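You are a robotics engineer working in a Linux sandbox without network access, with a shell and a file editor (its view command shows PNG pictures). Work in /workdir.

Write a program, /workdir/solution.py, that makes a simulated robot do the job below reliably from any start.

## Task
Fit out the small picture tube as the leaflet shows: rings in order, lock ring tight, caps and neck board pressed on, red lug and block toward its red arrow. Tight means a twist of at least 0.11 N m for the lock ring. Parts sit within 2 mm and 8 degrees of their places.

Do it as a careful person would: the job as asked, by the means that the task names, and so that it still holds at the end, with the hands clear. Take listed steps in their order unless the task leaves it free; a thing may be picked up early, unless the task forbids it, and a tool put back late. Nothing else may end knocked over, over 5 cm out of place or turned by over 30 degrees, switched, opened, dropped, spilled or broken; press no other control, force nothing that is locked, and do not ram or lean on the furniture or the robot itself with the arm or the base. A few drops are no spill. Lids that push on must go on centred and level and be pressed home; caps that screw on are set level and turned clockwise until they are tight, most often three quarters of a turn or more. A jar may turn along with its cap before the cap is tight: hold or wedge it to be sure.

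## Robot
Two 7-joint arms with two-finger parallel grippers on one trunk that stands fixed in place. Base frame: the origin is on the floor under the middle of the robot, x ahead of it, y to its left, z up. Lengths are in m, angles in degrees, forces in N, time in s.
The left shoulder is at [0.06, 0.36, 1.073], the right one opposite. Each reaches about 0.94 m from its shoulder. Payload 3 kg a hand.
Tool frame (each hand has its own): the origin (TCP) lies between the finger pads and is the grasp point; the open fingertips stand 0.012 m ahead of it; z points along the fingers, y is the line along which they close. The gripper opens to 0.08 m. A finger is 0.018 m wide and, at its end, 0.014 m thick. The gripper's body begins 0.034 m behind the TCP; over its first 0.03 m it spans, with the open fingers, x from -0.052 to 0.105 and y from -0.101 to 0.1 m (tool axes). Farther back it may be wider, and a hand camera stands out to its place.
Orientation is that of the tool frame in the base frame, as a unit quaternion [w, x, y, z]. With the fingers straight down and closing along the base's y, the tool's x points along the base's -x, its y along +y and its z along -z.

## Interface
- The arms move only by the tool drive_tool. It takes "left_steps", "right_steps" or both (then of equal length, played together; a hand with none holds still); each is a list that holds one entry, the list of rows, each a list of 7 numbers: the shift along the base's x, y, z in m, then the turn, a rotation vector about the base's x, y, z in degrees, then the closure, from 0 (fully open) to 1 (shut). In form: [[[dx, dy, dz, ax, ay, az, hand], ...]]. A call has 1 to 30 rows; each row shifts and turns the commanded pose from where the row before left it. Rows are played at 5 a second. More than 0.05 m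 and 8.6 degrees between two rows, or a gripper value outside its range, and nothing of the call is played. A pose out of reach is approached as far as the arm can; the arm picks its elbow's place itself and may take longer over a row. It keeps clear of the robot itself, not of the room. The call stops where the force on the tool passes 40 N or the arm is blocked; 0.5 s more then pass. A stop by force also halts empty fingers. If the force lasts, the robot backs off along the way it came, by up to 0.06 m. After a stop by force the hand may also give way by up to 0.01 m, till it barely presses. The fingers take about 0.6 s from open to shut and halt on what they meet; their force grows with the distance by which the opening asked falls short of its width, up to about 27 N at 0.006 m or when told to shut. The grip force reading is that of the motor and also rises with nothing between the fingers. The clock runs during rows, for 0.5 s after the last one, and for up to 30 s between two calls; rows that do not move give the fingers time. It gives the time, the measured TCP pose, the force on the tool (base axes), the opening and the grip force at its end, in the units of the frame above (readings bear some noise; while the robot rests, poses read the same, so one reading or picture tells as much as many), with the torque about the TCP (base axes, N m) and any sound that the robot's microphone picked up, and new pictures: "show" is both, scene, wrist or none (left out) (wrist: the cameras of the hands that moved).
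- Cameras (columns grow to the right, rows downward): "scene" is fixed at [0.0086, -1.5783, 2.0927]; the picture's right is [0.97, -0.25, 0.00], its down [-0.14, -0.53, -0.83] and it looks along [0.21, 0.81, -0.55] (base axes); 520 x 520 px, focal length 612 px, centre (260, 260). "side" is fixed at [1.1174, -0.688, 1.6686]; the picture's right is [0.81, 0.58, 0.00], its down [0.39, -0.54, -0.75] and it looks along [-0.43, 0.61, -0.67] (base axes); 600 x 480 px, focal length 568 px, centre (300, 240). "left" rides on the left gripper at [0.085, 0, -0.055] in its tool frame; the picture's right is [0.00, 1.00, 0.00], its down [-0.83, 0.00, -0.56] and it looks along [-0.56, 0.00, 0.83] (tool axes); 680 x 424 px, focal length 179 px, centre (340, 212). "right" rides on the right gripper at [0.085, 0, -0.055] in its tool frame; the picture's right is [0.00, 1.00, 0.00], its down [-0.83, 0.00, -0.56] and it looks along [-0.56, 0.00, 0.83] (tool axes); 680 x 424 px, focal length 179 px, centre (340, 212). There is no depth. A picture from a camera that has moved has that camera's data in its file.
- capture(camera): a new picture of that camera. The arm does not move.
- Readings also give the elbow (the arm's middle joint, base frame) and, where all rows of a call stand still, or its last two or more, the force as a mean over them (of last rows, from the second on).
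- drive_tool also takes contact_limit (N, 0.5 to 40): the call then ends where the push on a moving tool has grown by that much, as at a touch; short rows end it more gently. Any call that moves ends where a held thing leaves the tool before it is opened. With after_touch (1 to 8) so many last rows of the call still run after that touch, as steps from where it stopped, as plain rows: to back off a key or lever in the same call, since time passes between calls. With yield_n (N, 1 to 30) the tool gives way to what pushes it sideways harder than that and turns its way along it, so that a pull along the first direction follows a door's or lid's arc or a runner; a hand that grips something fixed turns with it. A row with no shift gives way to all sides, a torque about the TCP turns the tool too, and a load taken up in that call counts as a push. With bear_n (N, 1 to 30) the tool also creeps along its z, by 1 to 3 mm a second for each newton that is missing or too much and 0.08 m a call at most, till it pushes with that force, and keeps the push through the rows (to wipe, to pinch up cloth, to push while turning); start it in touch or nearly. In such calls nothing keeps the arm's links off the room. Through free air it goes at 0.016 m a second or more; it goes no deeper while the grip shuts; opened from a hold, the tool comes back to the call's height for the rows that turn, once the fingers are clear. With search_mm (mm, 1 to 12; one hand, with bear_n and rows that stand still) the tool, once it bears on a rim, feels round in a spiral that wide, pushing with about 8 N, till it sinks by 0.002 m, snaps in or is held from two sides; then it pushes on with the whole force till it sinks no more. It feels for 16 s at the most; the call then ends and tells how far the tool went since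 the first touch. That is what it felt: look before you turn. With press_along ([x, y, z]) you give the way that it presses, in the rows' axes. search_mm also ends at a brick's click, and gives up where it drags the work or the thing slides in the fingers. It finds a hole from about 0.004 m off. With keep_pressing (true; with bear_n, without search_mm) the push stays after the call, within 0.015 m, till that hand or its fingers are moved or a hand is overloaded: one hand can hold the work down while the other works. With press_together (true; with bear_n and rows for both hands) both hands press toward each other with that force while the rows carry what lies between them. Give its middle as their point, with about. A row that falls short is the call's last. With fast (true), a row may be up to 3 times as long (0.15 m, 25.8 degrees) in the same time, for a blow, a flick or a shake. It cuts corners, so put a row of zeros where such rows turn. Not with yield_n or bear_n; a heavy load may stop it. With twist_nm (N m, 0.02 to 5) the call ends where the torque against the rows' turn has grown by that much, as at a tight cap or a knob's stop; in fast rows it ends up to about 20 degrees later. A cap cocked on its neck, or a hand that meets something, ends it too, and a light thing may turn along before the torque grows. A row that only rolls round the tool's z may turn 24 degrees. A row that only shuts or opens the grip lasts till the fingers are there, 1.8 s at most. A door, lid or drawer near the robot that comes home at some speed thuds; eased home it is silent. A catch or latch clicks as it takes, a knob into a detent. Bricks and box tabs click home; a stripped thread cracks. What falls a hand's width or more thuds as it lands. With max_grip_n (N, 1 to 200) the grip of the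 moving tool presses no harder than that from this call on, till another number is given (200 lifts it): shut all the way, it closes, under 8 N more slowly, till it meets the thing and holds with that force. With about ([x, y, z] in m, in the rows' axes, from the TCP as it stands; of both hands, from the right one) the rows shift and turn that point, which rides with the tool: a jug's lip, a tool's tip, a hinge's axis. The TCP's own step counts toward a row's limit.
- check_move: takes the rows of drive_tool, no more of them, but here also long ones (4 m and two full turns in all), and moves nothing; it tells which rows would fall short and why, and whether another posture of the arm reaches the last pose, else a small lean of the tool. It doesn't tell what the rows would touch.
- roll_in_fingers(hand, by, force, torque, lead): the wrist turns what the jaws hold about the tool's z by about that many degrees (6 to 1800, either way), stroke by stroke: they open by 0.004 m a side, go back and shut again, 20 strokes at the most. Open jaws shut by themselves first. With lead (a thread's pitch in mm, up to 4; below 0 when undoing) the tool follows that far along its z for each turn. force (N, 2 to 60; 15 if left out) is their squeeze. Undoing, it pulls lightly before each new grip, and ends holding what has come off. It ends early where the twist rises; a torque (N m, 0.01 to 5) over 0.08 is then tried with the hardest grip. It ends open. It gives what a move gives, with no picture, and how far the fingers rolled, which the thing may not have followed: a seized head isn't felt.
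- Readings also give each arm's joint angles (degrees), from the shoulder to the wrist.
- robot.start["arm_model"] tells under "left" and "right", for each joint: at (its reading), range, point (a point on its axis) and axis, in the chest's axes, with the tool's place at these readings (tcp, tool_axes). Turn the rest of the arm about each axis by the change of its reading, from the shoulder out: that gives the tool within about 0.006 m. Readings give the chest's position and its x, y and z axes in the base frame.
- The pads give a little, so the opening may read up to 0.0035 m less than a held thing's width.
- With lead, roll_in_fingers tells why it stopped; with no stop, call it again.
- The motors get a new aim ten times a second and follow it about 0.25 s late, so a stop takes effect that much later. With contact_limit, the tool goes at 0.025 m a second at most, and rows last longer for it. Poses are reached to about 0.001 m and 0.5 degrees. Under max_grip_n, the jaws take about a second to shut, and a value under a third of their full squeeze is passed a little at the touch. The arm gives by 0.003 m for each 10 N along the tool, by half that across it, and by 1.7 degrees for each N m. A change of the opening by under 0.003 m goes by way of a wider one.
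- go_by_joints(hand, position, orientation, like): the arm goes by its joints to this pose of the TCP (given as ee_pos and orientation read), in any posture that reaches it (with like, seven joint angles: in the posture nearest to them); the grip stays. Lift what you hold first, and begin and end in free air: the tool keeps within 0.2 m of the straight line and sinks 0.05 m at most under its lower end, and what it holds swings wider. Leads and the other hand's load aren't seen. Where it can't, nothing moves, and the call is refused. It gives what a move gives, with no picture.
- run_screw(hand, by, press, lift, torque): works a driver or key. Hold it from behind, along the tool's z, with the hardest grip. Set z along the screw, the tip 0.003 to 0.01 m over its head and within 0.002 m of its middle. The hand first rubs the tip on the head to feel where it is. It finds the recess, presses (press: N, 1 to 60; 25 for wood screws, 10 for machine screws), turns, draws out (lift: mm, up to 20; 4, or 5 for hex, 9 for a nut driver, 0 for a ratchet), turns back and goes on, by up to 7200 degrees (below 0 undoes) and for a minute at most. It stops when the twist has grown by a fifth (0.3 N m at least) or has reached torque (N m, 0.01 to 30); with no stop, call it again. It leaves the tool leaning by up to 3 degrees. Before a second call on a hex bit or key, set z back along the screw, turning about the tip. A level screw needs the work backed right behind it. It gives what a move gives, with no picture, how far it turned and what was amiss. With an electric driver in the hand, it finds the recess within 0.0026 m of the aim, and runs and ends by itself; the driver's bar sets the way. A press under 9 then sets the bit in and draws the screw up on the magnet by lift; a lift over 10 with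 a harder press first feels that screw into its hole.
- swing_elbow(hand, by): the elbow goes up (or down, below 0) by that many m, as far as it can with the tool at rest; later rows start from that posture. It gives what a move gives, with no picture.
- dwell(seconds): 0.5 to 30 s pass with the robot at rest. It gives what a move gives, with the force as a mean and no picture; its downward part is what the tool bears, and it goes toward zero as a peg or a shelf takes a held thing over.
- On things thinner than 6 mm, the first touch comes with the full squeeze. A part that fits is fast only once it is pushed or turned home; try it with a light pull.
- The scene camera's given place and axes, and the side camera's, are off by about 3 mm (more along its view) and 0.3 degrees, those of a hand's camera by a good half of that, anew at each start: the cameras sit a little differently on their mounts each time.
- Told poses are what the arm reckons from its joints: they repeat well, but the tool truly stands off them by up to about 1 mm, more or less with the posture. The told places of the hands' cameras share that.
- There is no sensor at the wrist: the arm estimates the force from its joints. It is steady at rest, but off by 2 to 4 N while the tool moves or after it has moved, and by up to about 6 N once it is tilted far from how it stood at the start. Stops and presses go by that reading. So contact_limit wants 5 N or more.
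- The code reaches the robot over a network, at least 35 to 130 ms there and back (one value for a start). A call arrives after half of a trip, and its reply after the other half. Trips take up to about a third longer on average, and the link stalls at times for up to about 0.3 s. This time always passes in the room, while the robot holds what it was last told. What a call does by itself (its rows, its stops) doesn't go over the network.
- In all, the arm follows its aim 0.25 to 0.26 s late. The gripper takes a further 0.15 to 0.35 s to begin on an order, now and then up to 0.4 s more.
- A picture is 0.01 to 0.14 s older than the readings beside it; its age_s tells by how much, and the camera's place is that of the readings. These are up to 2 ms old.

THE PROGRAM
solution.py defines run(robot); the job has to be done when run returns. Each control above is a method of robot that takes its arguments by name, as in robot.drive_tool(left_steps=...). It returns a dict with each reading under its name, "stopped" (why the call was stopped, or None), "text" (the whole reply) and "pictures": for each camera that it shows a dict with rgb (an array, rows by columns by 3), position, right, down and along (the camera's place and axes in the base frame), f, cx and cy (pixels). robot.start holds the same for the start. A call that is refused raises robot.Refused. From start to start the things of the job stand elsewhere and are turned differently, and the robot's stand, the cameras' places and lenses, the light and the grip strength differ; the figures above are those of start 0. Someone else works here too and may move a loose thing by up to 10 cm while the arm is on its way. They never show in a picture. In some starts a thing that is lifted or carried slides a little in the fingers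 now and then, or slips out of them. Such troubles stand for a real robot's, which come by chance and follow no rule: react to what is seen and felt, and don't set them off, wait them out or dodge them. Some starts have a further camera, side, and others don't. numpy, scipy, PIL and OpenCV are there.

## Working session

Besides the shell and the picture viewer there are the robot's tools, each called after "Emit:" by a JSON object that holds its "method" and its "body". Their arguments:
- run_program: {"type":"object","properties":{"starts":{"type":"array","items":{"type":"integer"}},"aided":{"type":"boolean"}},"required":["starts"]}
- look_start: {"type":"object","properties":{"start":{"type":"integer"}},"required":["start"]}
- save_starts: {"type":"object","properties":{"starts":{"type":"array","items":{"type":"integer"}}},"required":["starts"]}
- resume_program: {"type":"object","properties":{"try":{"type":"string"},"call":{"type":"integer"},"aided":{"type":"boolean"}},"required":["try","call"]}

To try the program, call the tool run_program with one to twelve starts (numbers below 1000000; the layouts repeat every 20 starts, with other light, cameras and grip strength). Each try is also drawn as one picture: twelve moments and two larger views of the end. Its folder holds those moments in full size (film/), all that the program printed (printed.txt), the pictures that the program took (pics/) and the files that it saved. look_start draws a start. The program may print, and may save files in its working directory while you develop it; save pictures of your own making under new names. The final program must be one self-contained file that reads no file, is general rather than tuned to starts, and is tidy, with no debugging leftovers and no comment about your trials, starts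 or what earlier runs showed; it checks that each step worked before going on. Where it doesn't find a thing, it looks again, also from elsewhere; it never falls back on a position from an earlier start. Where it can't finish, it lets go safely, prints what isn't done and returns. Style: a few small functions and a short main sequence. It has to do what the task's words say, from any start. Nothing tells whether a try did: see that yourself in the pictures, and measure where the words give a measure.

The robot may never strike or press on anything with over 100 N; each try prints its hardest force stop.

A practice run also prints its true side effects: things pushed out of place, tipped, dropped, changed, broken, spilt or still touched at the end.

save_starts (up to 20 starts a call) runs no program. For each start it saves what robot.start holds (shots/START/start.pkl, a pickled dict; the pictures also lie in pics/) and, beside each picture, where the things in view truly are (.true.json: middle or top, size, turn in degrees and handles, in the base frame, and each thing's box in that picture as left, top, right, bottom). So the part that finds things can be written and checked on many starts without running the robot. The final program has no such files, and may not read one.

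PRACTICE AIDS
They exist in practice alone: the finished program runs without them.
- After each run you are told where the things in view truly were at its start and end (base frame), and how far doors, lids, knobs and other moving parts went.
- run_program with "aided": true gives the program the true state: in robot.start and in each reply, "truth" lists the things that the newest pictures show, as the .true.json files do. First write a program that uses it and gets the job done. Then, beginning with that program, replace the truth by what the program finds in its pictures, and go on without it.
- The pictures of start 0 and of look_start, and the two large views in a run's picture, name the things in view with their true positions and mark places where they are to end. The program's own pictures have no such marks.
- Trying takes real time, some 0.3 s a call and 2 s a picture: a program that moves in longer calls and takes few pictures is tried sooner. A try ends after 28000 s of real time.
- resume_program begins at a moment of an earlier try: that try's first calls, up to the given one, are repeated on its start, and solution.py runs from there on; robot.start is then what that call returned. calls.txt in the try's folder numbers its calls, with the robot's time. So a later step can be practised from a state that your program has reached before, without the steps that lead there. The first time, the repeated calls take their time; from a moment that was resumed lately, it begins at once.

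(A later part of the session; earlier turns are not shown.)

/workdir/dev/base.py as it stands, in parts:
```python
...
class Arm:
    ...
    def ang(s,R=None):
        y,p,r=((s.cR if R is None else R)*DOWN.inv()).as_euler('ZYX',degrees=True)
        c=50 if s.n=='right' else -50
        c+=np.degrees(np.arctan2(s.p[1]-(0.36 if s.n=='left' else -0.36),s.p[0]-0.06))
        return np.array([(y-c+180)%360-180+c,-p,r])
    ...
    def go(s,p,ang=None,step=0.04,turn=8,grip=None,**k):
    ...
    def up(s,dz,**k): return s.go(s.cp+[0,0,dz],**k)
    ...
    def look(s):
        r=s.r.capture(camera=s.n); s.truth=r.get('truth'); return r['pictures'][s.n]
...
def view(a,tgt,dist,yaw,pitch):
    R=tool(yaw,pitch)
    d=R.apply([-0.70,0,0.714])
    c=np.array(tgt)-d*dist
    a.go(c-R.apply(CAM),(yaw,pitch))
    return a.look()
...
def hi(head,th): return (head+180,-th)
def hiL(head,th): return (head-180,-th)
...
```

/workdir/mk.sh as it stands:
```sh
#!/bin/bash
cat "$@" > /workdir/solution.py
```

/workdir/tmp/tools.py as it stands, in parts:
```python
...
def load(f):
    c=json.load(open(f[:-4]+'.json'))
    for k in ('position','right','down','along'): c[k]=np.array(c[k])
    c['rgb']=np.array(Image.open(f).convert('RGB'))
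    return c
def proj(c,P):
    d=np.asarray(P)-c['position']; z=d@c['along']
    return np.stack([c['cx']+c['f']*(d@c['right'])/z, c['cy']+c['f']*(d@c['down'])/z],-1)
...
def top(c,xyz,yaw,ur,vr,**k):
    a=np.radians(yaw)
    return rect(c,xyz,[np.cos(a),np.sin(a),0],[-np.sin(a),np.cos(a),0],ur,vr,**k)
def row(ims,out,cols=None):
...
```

View /workdir/tmp/a.png

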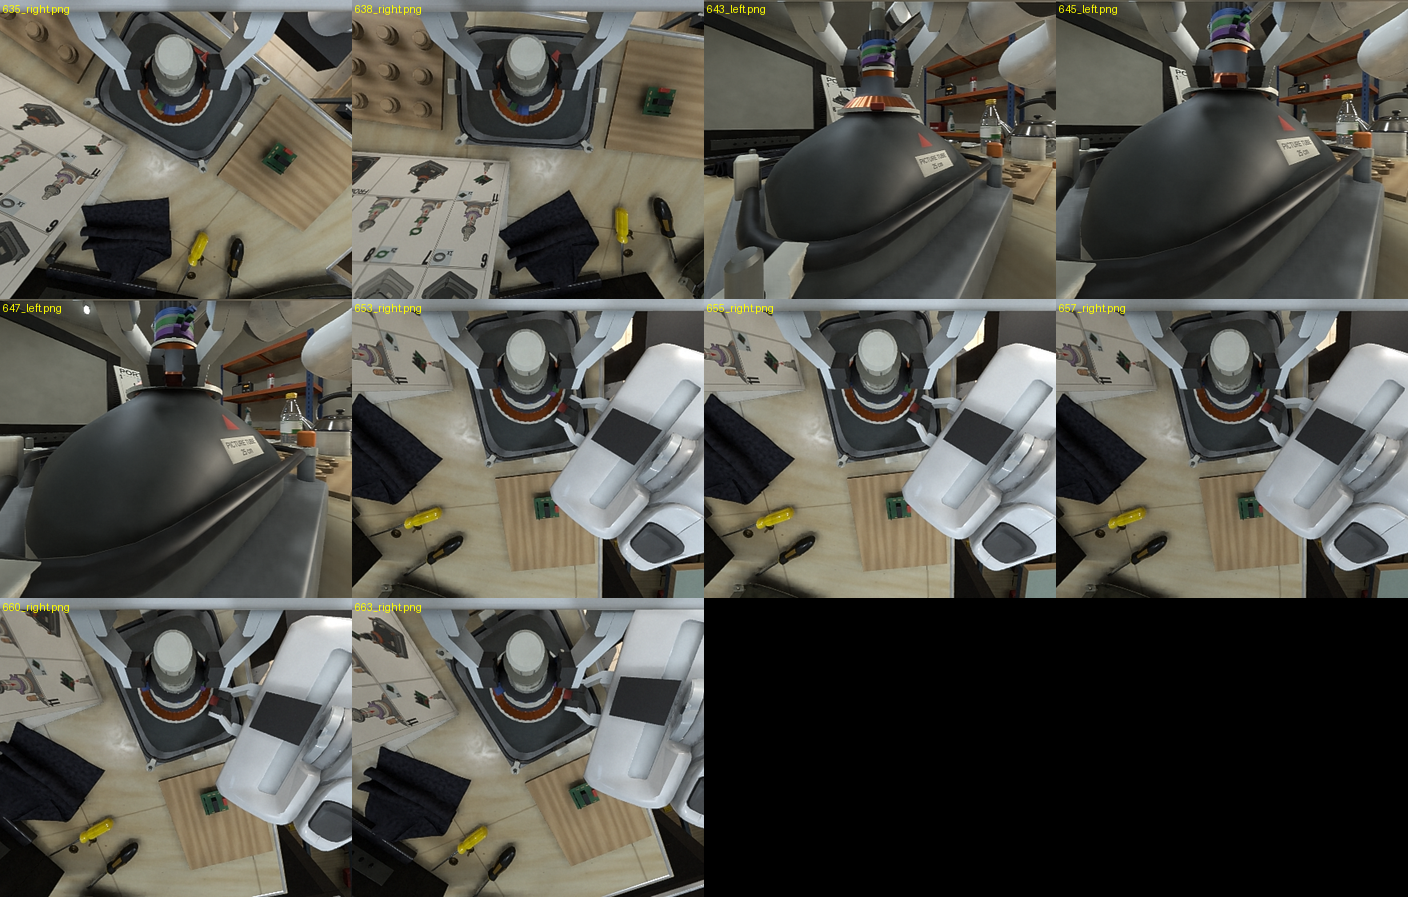

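```bash
cd /workdir; grep -c heard runs/012_start2/printed.txt; grep '>>' runs/012_start2/printed.txt | cut -c1-200; cat > tmp/truth.py <<'EOF'
import json,glob,numpy as np
def truth(s):
    out=[]
    for f in sorted(glob.glob(f'/workdir/shots/{s}/pics/*.true.json')):
        j=json.load(open(f)); j=j if isinstance(j,list) else j.get('things',j)
        for t in j:
            if not any(o['name']==t['name'] and np.allclose(o['centre'],t['centre'],atol=0.003) for o in out): out.append(t)
    return out
if __name__=='__main__':
    for s in range(20):
        T=truth(s); g=lambda n:[t for t in T if n in t['name']]
        tu=g('tube')[0]; lk=g('lock')[0]; L=np.array(lk['centre'])
        az=lambda sy:(round(float(np.hypot(tu['centre'][0]-.06,tu['centre'][1]-sy)),3),int(np.degrees(np.arctan2(tu['centre'][1]-sy,tu['centre'][0]-.06))))
        print(s,'tube',tu['centre'][:2],tu['yaw'],'R',az(-.36),'L',az(.36),'rel',(np.array(tu['centre'])-L)[:2].round(3),'coil',(np.array(g('coil')[0]['centre'])-L)[:2].round(3) if g('coil') else None)
        print('      caps',[(tuple(float(v) for v in (np.array(c['centre'])-L)[:2].round(3)),c['tilt']) for c in g('cap')])
EOF
python3 tmp/truth.py
```

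```text
0
0 tube [0.768, 0.097] 9.0 R (0.843, 32) L (0.755, -20) rel [-0.047  0.36 ] coil [-0.094  0.675]
      caps [((-0.183, -0.165), 0), ((-0.198, 0.175), 0), ((-0.217, -0.044), 0), ((-0.208, -0.125), 0)]
1 tube [0.778, 0.219] 3.0 R (0.922, 38) L (0.732, -11) rel [-0.039  0.33 ] coil [-0.088  0.677]
      caps [((-0.219, 0.09), 0), ((-0.069, -0.173), 0), ((-0.192, -0.048), 87), ((0.013, -0.16), 0)]
2 tube [0.538, 0.134] -85.0 R (0.687, 45) L (0.529, -25) rel [-0.06   0.355] coil [-0.086  0.684]
      caps [((-0.195, -0.024), 0), ((-0.049, -0.151), 0), ((-0.183, -0.128), 0), ((-0.213, 0.108), 0)]
3 tube [0.674, 0.282] -92.0 R (0.888, 46) L (0.619, -7) rel [-0.093  0.345] coil [-0.095  0.671]
      caps [((-0.151, -0.161), 0), ((-0.237, 0.294), 0), ((-0.218, 0.013), 0), ((-0.074, -0.142), 0)]
4 tube [0.739, 0.229] -96.0 R (0.899, 40) L (0.692, -10) rel [0.01  0.348] coil [-0.056  0.691]
      caps [((0.007, -0.169), 0), ((-0.106, -0.153), 0), ((-0.005, -0.128), 0), ((-0.033, -0.089), 0)]
5 tube [0.73, 0.232] -93.0 R (0.894, 41) L (0.682, -10) rel [-0.068  0.353] coil [-0.086  0.685]
      caps [((-0.168, -0.145), 0), ((-0.197, -0.004), 0), ((-0.209, -0.047), 0), ((-0.019, -0.108), 0)]
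6 tube [0.675, 0.226] -95.0 R (0.849, 43) L (0.629, -12) rel [-0.023  0.347] coil [-0.085  0.697]
      caps [((-0.071, -0.127), 0), ((-0.028, -0.128), 0), ((-0.137, -0.164), 0), ((-0.164, -0.051), 0)]
7 tube [0.687, 0.253] 174.0 R (0.877, 44) L (0.636, -9) rel [-0.011  0.324] coil [-0.074  0.703]
      caps [((-0.196, -0.078), 0), ((0.056, 0.058), 90), ((-0.033, -0.111), 0), ((0.055, -0.106), 87)]
8 tube [0.604, 0.186] -92.0 R (0.771, 45) L (0.571, -17) rel [-0.05   0.361] coil [-0.072  0.67 ]
      caps [((-0.111, -0.073), 0), ((-0.209, 0.097), 0), ((-0.214, 0.211), 0), ((-0.175, -0.124), 0)]
9 tube [0.773, 0.219] -89.0 R (0.918, 39) L (0.727, -11) rel [0.012 0.34 ] coil [-0.093  0.66 ]
      caps [((-0.111, -0.162), 0), ((-0.202, 0.011), 0), ((-0.055, -0.155), 0), ((-0.21, -0.129), 0)]
10 tube [0.554, 0.215] -93.0 R (0.758, 49) L (0.515, -16) rel [-0.05   0.343] coil [-0.082  0.67 ]
      caps [((-0.092, -0.156), 0), ((0.026, -0.063), 0), ((-0.208, 0.081), 0), ((0.006, -0.16), 0)]
11 tube [0.693, 0.187] 87.0 R (0.837, 40) L (0.656, -15) rel [-0.092  0.338] coil [-0.109  0.64 ]
      caps [((-0.067, -0.184), 0), ((-0.136, -0.145), 0), ((-0.256, -0.001), 0), ((0.0, -0.174), 0)]
12 tube [0.684, 0.231] -8.0 R (0.859, 43) L (0.637, -11) rel [-0.036  0.338] coil [-0.099  0.638]
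      caps [((-0.126, -0.133), 0), ((-0.228, 0.021), 0), ((0.015, -0.147), 0), ((-0.214, 0.118), 0)]
13 tube [0.571, 0.164] -87.0 R (0.732, 45) L (0.547, -20) rel [-0.077  0.335] coil [-0.083  0.696]
      caps [((-0.21, -0.063), 0), ((-0.19, 0.05), 0), ((0.06, -0.009), 87), ((0.057, -0.1), 87)]
14 tube [0.548, 0.23] -95.0 R (0.766, 50) L (0.505, -14) rel [-0.064  0.339] coil [-0.097  0.65 ]
      caps [((-0.174, -0.122), 0), ((-0.16, -0.053), 0), ((-0.091, -0.066), 0), ((-0.2, 0.055), 0)]
15 tube [0.706, 0.134] -90.0 R (0.813, 37) L (0.684, -19) rel [-0.042  0.355] coil [-0.063  0.658]
      caps [((-0.084, -0.143), 0), ((-0.087, -0.105), 0), ((-0.123, -0.132), 0), ((-0.041, 0.192), 0)]
16 tube [0.766, 0.13] -83.0 R (0.859, 34) L (0.743, -18) rel [-0.032  0.351] coil [-0.067  0.694]
      caps [((0.017, -0.162), 0), ((-0.036, -0.144), 0), ((-0.092, -0.153), 0), ((-0.065, -0.11), 87)]
17 tube [0.678, 0.24] -180.0 R (0.861, 44) L (0.63, -10) rel [-0.024  0.358] coil [-0.078  0.638]
      caps [((-0.203, 0.042), 0), ((-0.069, -0.044), 0), ((-0.101, -0.105), 87), ((0.008, -0.108), 87)]
18 tube [0.621, 0.226] -86.0 R (0.811, 46) L (0.577, -13) rel [-0.077  0.347] coil [-0.078  0.662]
      caps [((-0.047, -0.062), 0), ((-0.035, -0.121), 0), ((-0.19, 0.009), 0), ((-0.153, -0.149), 0)]
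19 tube [0.75, 0.118] -96.0 R (0.839, 34) L (0.731, -19) rel [0.002 0.339] coil [-0.086  0.672]
      caps [((-0.015, -0.17), 0), ((0.039, -0.052), 0), ((-0.164, -0.134), 0), ((-0.201, 0.207), 0)]
```

```bash
cd /workdir; cat > tmp/v1.py <<'EOF'
import sys; sys.path.insert(0,'tmp')
from tools import *; from truth import truth
ims=[]
for s in [0,1,3,7,11,13,15,16,17,19,4,9]:
    L=[t for t in truth(s) if 'lock' in t['name']][0]['centre']
    c=load(glob.glob(f'shots/{s}/pics/*right.png')[0])
    im=top(c,[L[0],L[1],0.9],-90,(-260,340),(-300,220),s=0.78,tick=100); ImageDraw.Draw(im).text((20,2),str(s),fill=(255,0,0)); ims.append(im)
row(ims,'tmp/a.png',3)
EOF
python3 tmp/v1.py
```

```text
(no output)
```

View /workdir/tmp/a.png

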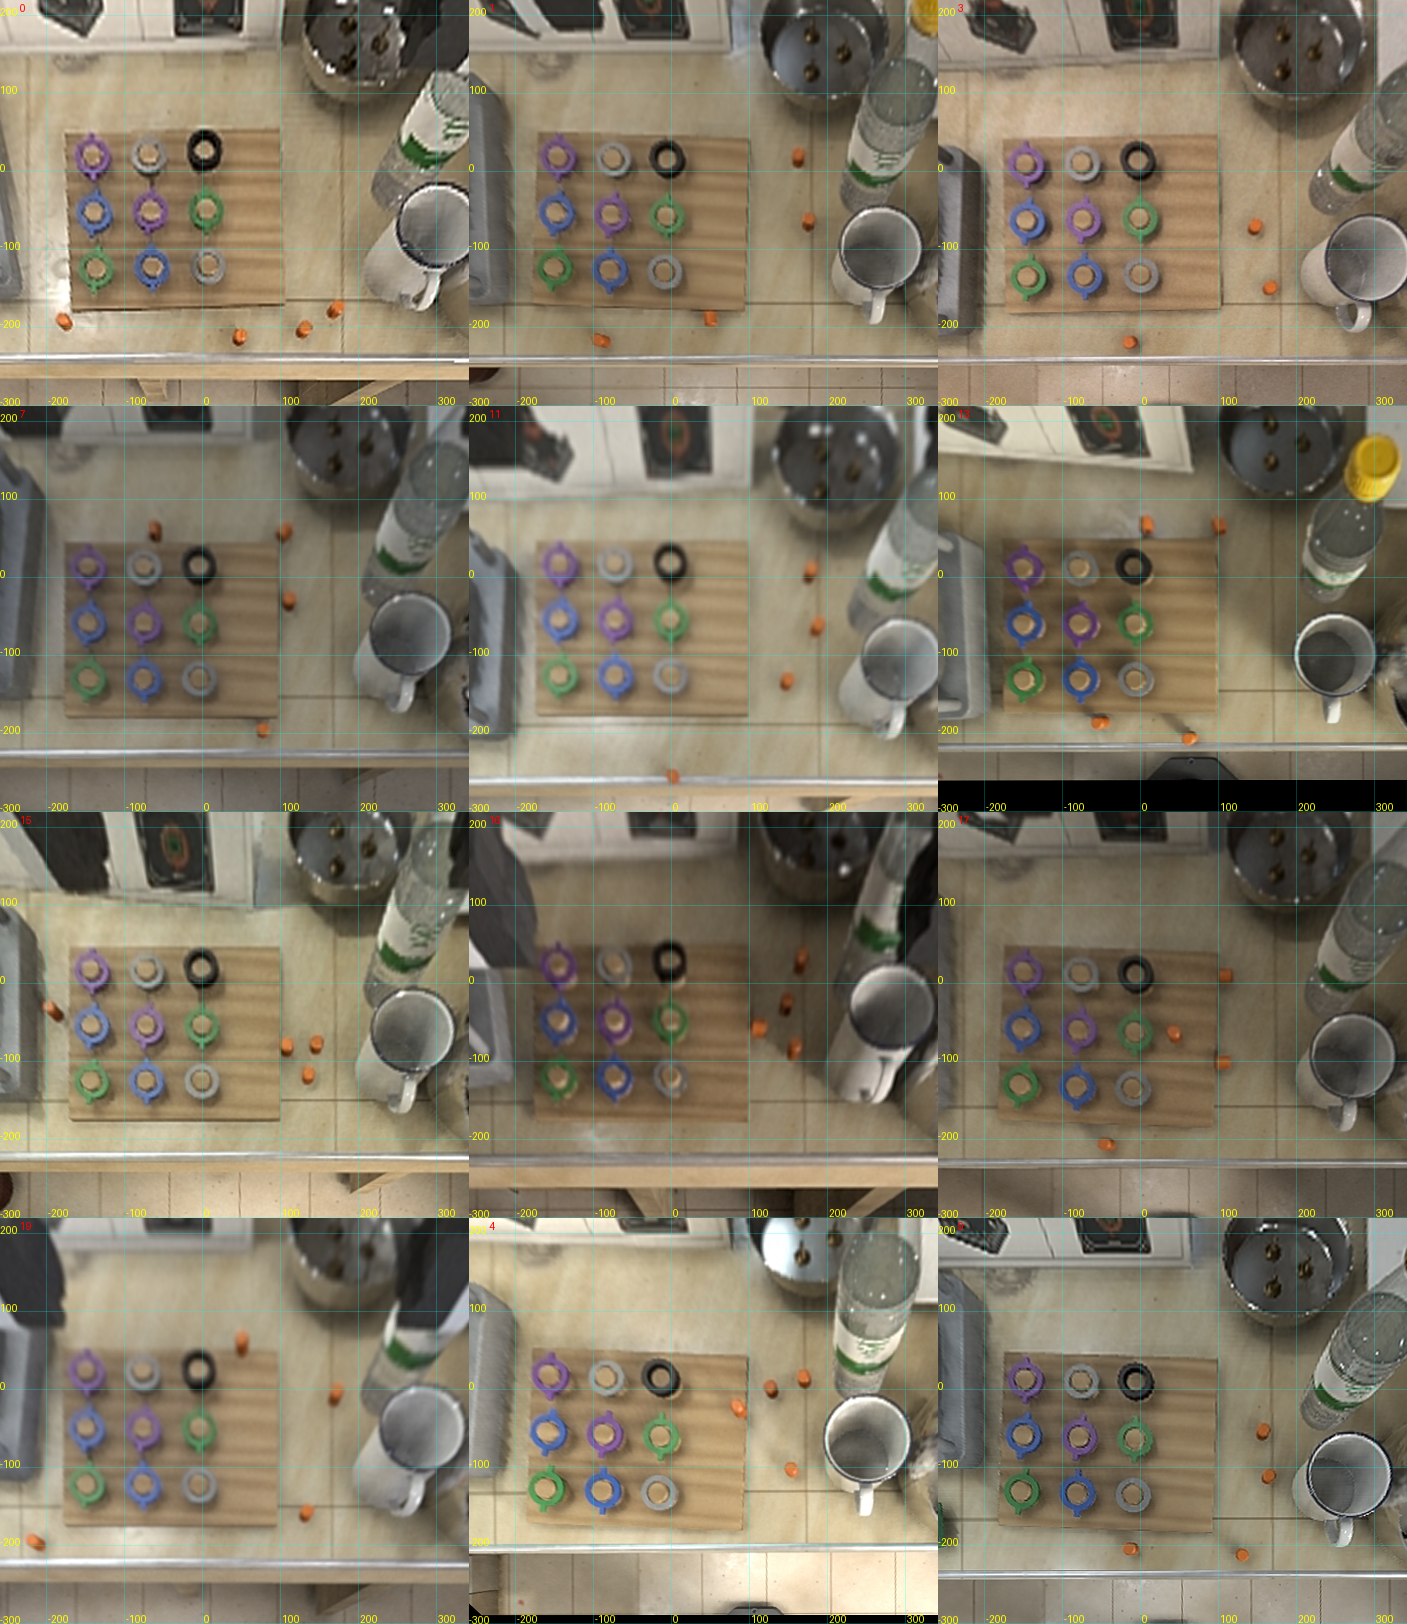

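```bash
cd /workdir; cat > tmp/v2.py <<'EOF'
import sys; sys.path.insert(0,'tmp')
from tools import *
A=[];fs=[]
for s in range(20):
    for h in ('left','right'):
        c=load(glob.glob(f'shots/{s}/pics/*{h}.png')[0]); A.append(c['rgb']); fs.append(round(c['f'],2))
print(fs, c['cx'],c['cy'])
A=np.array(A)
med=np.median(A,0).astype(np.uint8)
S=5
def crop(a): 
    im=Image.fromarray(a[250:390,160:300]).resize((140*S,140*S),Image.BICUBIC); d=ImageDraw.Draw(im)
    cam=dict(position=np.array([0.085,0,-0.055]),right=np.array([0,1.,0]),down=np.array([-0.829,0,-0.559]),along=np.array([-0.559,0,0.829]),f=178.6,cx=340,cy=212)
    for p in [(0.009,-0.04,0.012),(-0.009,-0.04,0.012),(0.009,-0.054,0.012),(0.009,-0.04,-0.006),(-0.009,-0.04,-0.006)]:
        q=(proj(cam,p)-[160,250])*S; d.ellipse([q[0]-2,q[1]-2,q[0]+2,q[1]+2],fill=(255,0,0))
    return im
row([crop(med),crop(A[8]),crop(A[5]),crop(A[18])],'tmp/a.png',2)
EOF
python3 tmp/v2.py; cat shots/2/pics/*left.json
```

```text
[178.6, 178.6, 178.6, 178.6, 178.6, 178.6, 178.6, 178.6, 178.6, 178.6, 178.6, 178.6, 178.6, 178.6, 178.6, 178.6, 178.6, 178.6, 178.6, 178.6, 178.6, 178.6, 178.6, 178.6, 178.6, 178.6, 178.6, 178.6, 178.6, 178.6, 178.6, 178.6, 178.6, 178.6, 178.6, 178.6, 178.6, 178.6, 178.6, 178.6] 340.0 212.0
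{"position": [0.469, 0.08, 1.3014], "right": [0.0008, 1.0, -0.0005], "down": [0.8266, -0.0003, 0.5627], "along": [0.5627, -0.0008, -0.8266], "f": 178.6, "cx": 340.0, "cy": 212.0, "age_s": 0.017}
```

View /workdir/tmp/a.png

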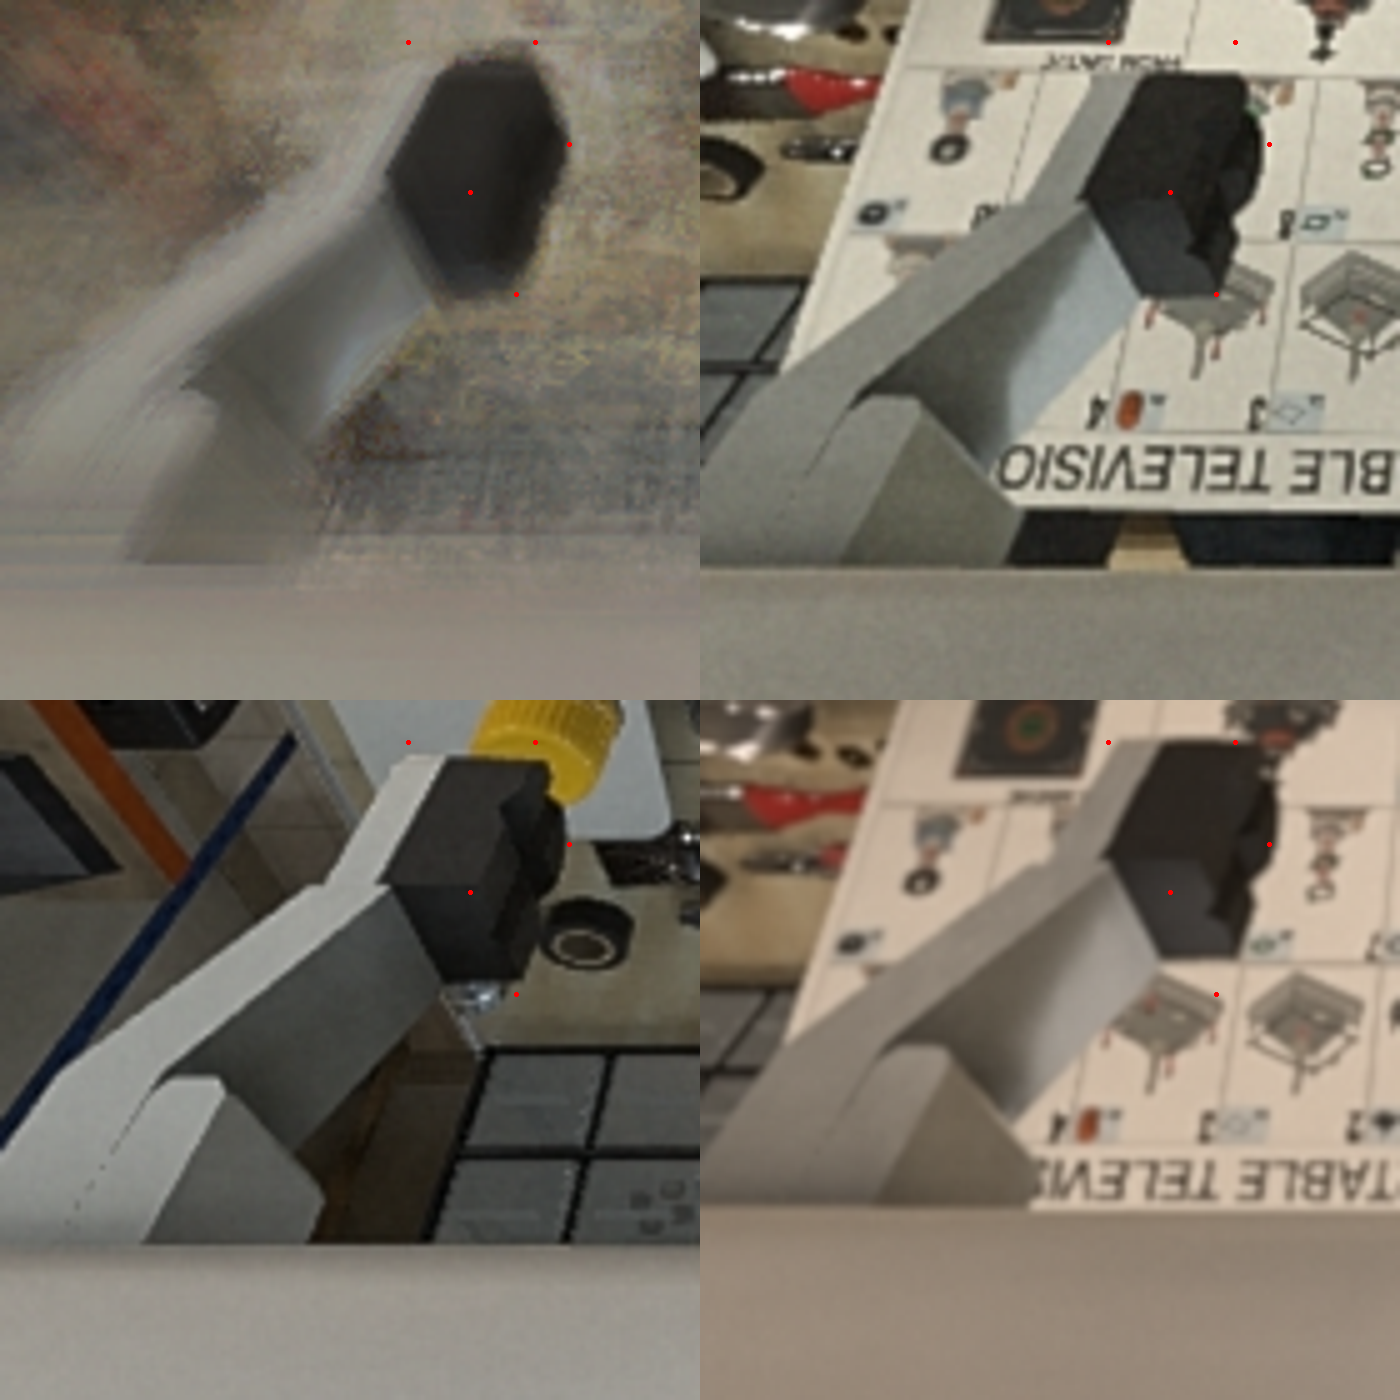

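```bash
cd /workdir; cat > dev/e10.py <<'EOF'
def run(robot):
    a=Arm(robot,'right'); l=Arm(robot,'left')
    tr=robot.start['truth']
    T=np.array([t for t in tr if 'tube' in t['name']][0]['centre']); T[2]=0
    L=np.array([t for t in tr if 'lock' in t['name']][0]['centre']); L[2]=0
    def J(h,tag): print(tag,h.last['clock'],h.last[h.n+'_joint angles'],h.last[h.n+'_elbow'],h.ang(h.R).round(0))
    t0=time.time()
    r=robot.check_move(right_steps=[[[0.1,0,0,0,0,170,0],[0.4,0.4,0,0,0,0,0],[0,0,0,0,0,100,0]]]); print(r.keys()); print(r['text']); print(time.time()-t0)
    view(l,T+[0,0.3,0.92],0.36,0,34); J(l,'survey')
    view(a,L+[-0.08,0,0.92],0.36,0,34); J(a,'survey')
    az=np.degrees(np.arctan2(T[1]+0.36,T[0]-0.06))
    a.go(L+[-0.15,0,1.2],(0,0)); J(a,'down')
    a.go(L+[-0.15,0,1.2],(170,0)); J(a,'turned')
    a.go(L+[-0.1,0,1.05],hi(10,40)); J(a,'ring'); a.look()
    a.go(L+[-0.1,0.1,1.05],hi(30,40)); J(a,'ring'); a.look()
    a.up(0.15)
    a.go(T+[-0.03,-0.03,1.2],hi(az,40)); J(a,'neck'); a.look(); l.look()
    for h in (az-30,az-60,az,az+20):
        a.go(T+[-0.03,-0.03,1.2],hi(h,45)); J(a,'neck')
    a.go(L+[-0.1,0,1.2],hi(10,40)); a.up(-0.15); J(a,'ring')
    a.go([0.4,-0.4,1.2],hi(0,30))
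    az=np.degrees(np.arctan2(T[1]-0.36,T[0]-0.06))
    l.go([0.5,0.36,1.2],(0,0)); l.go([0.5,0.36,1.2],(-170,0)); J(l,'turned')
    l.go(T+[-0.01,0,1.2],hiL(az,45)); J(l,'neck'); l.look()
    for h in (az+30,az+60,az,az-20):
        l.go(T+[-0.01,0,1.2],hiL(h,45)); J(l,'neck')
    l.go(L+[-0.1,0.05,1.2],hiL(-20,40)); l.up(-0.15); J(l,'ring'); l.look()
    print(time.time()-t0)
EOF
./mk.sh dev/base.py dev/e10.py
```

```text
(no output)
```

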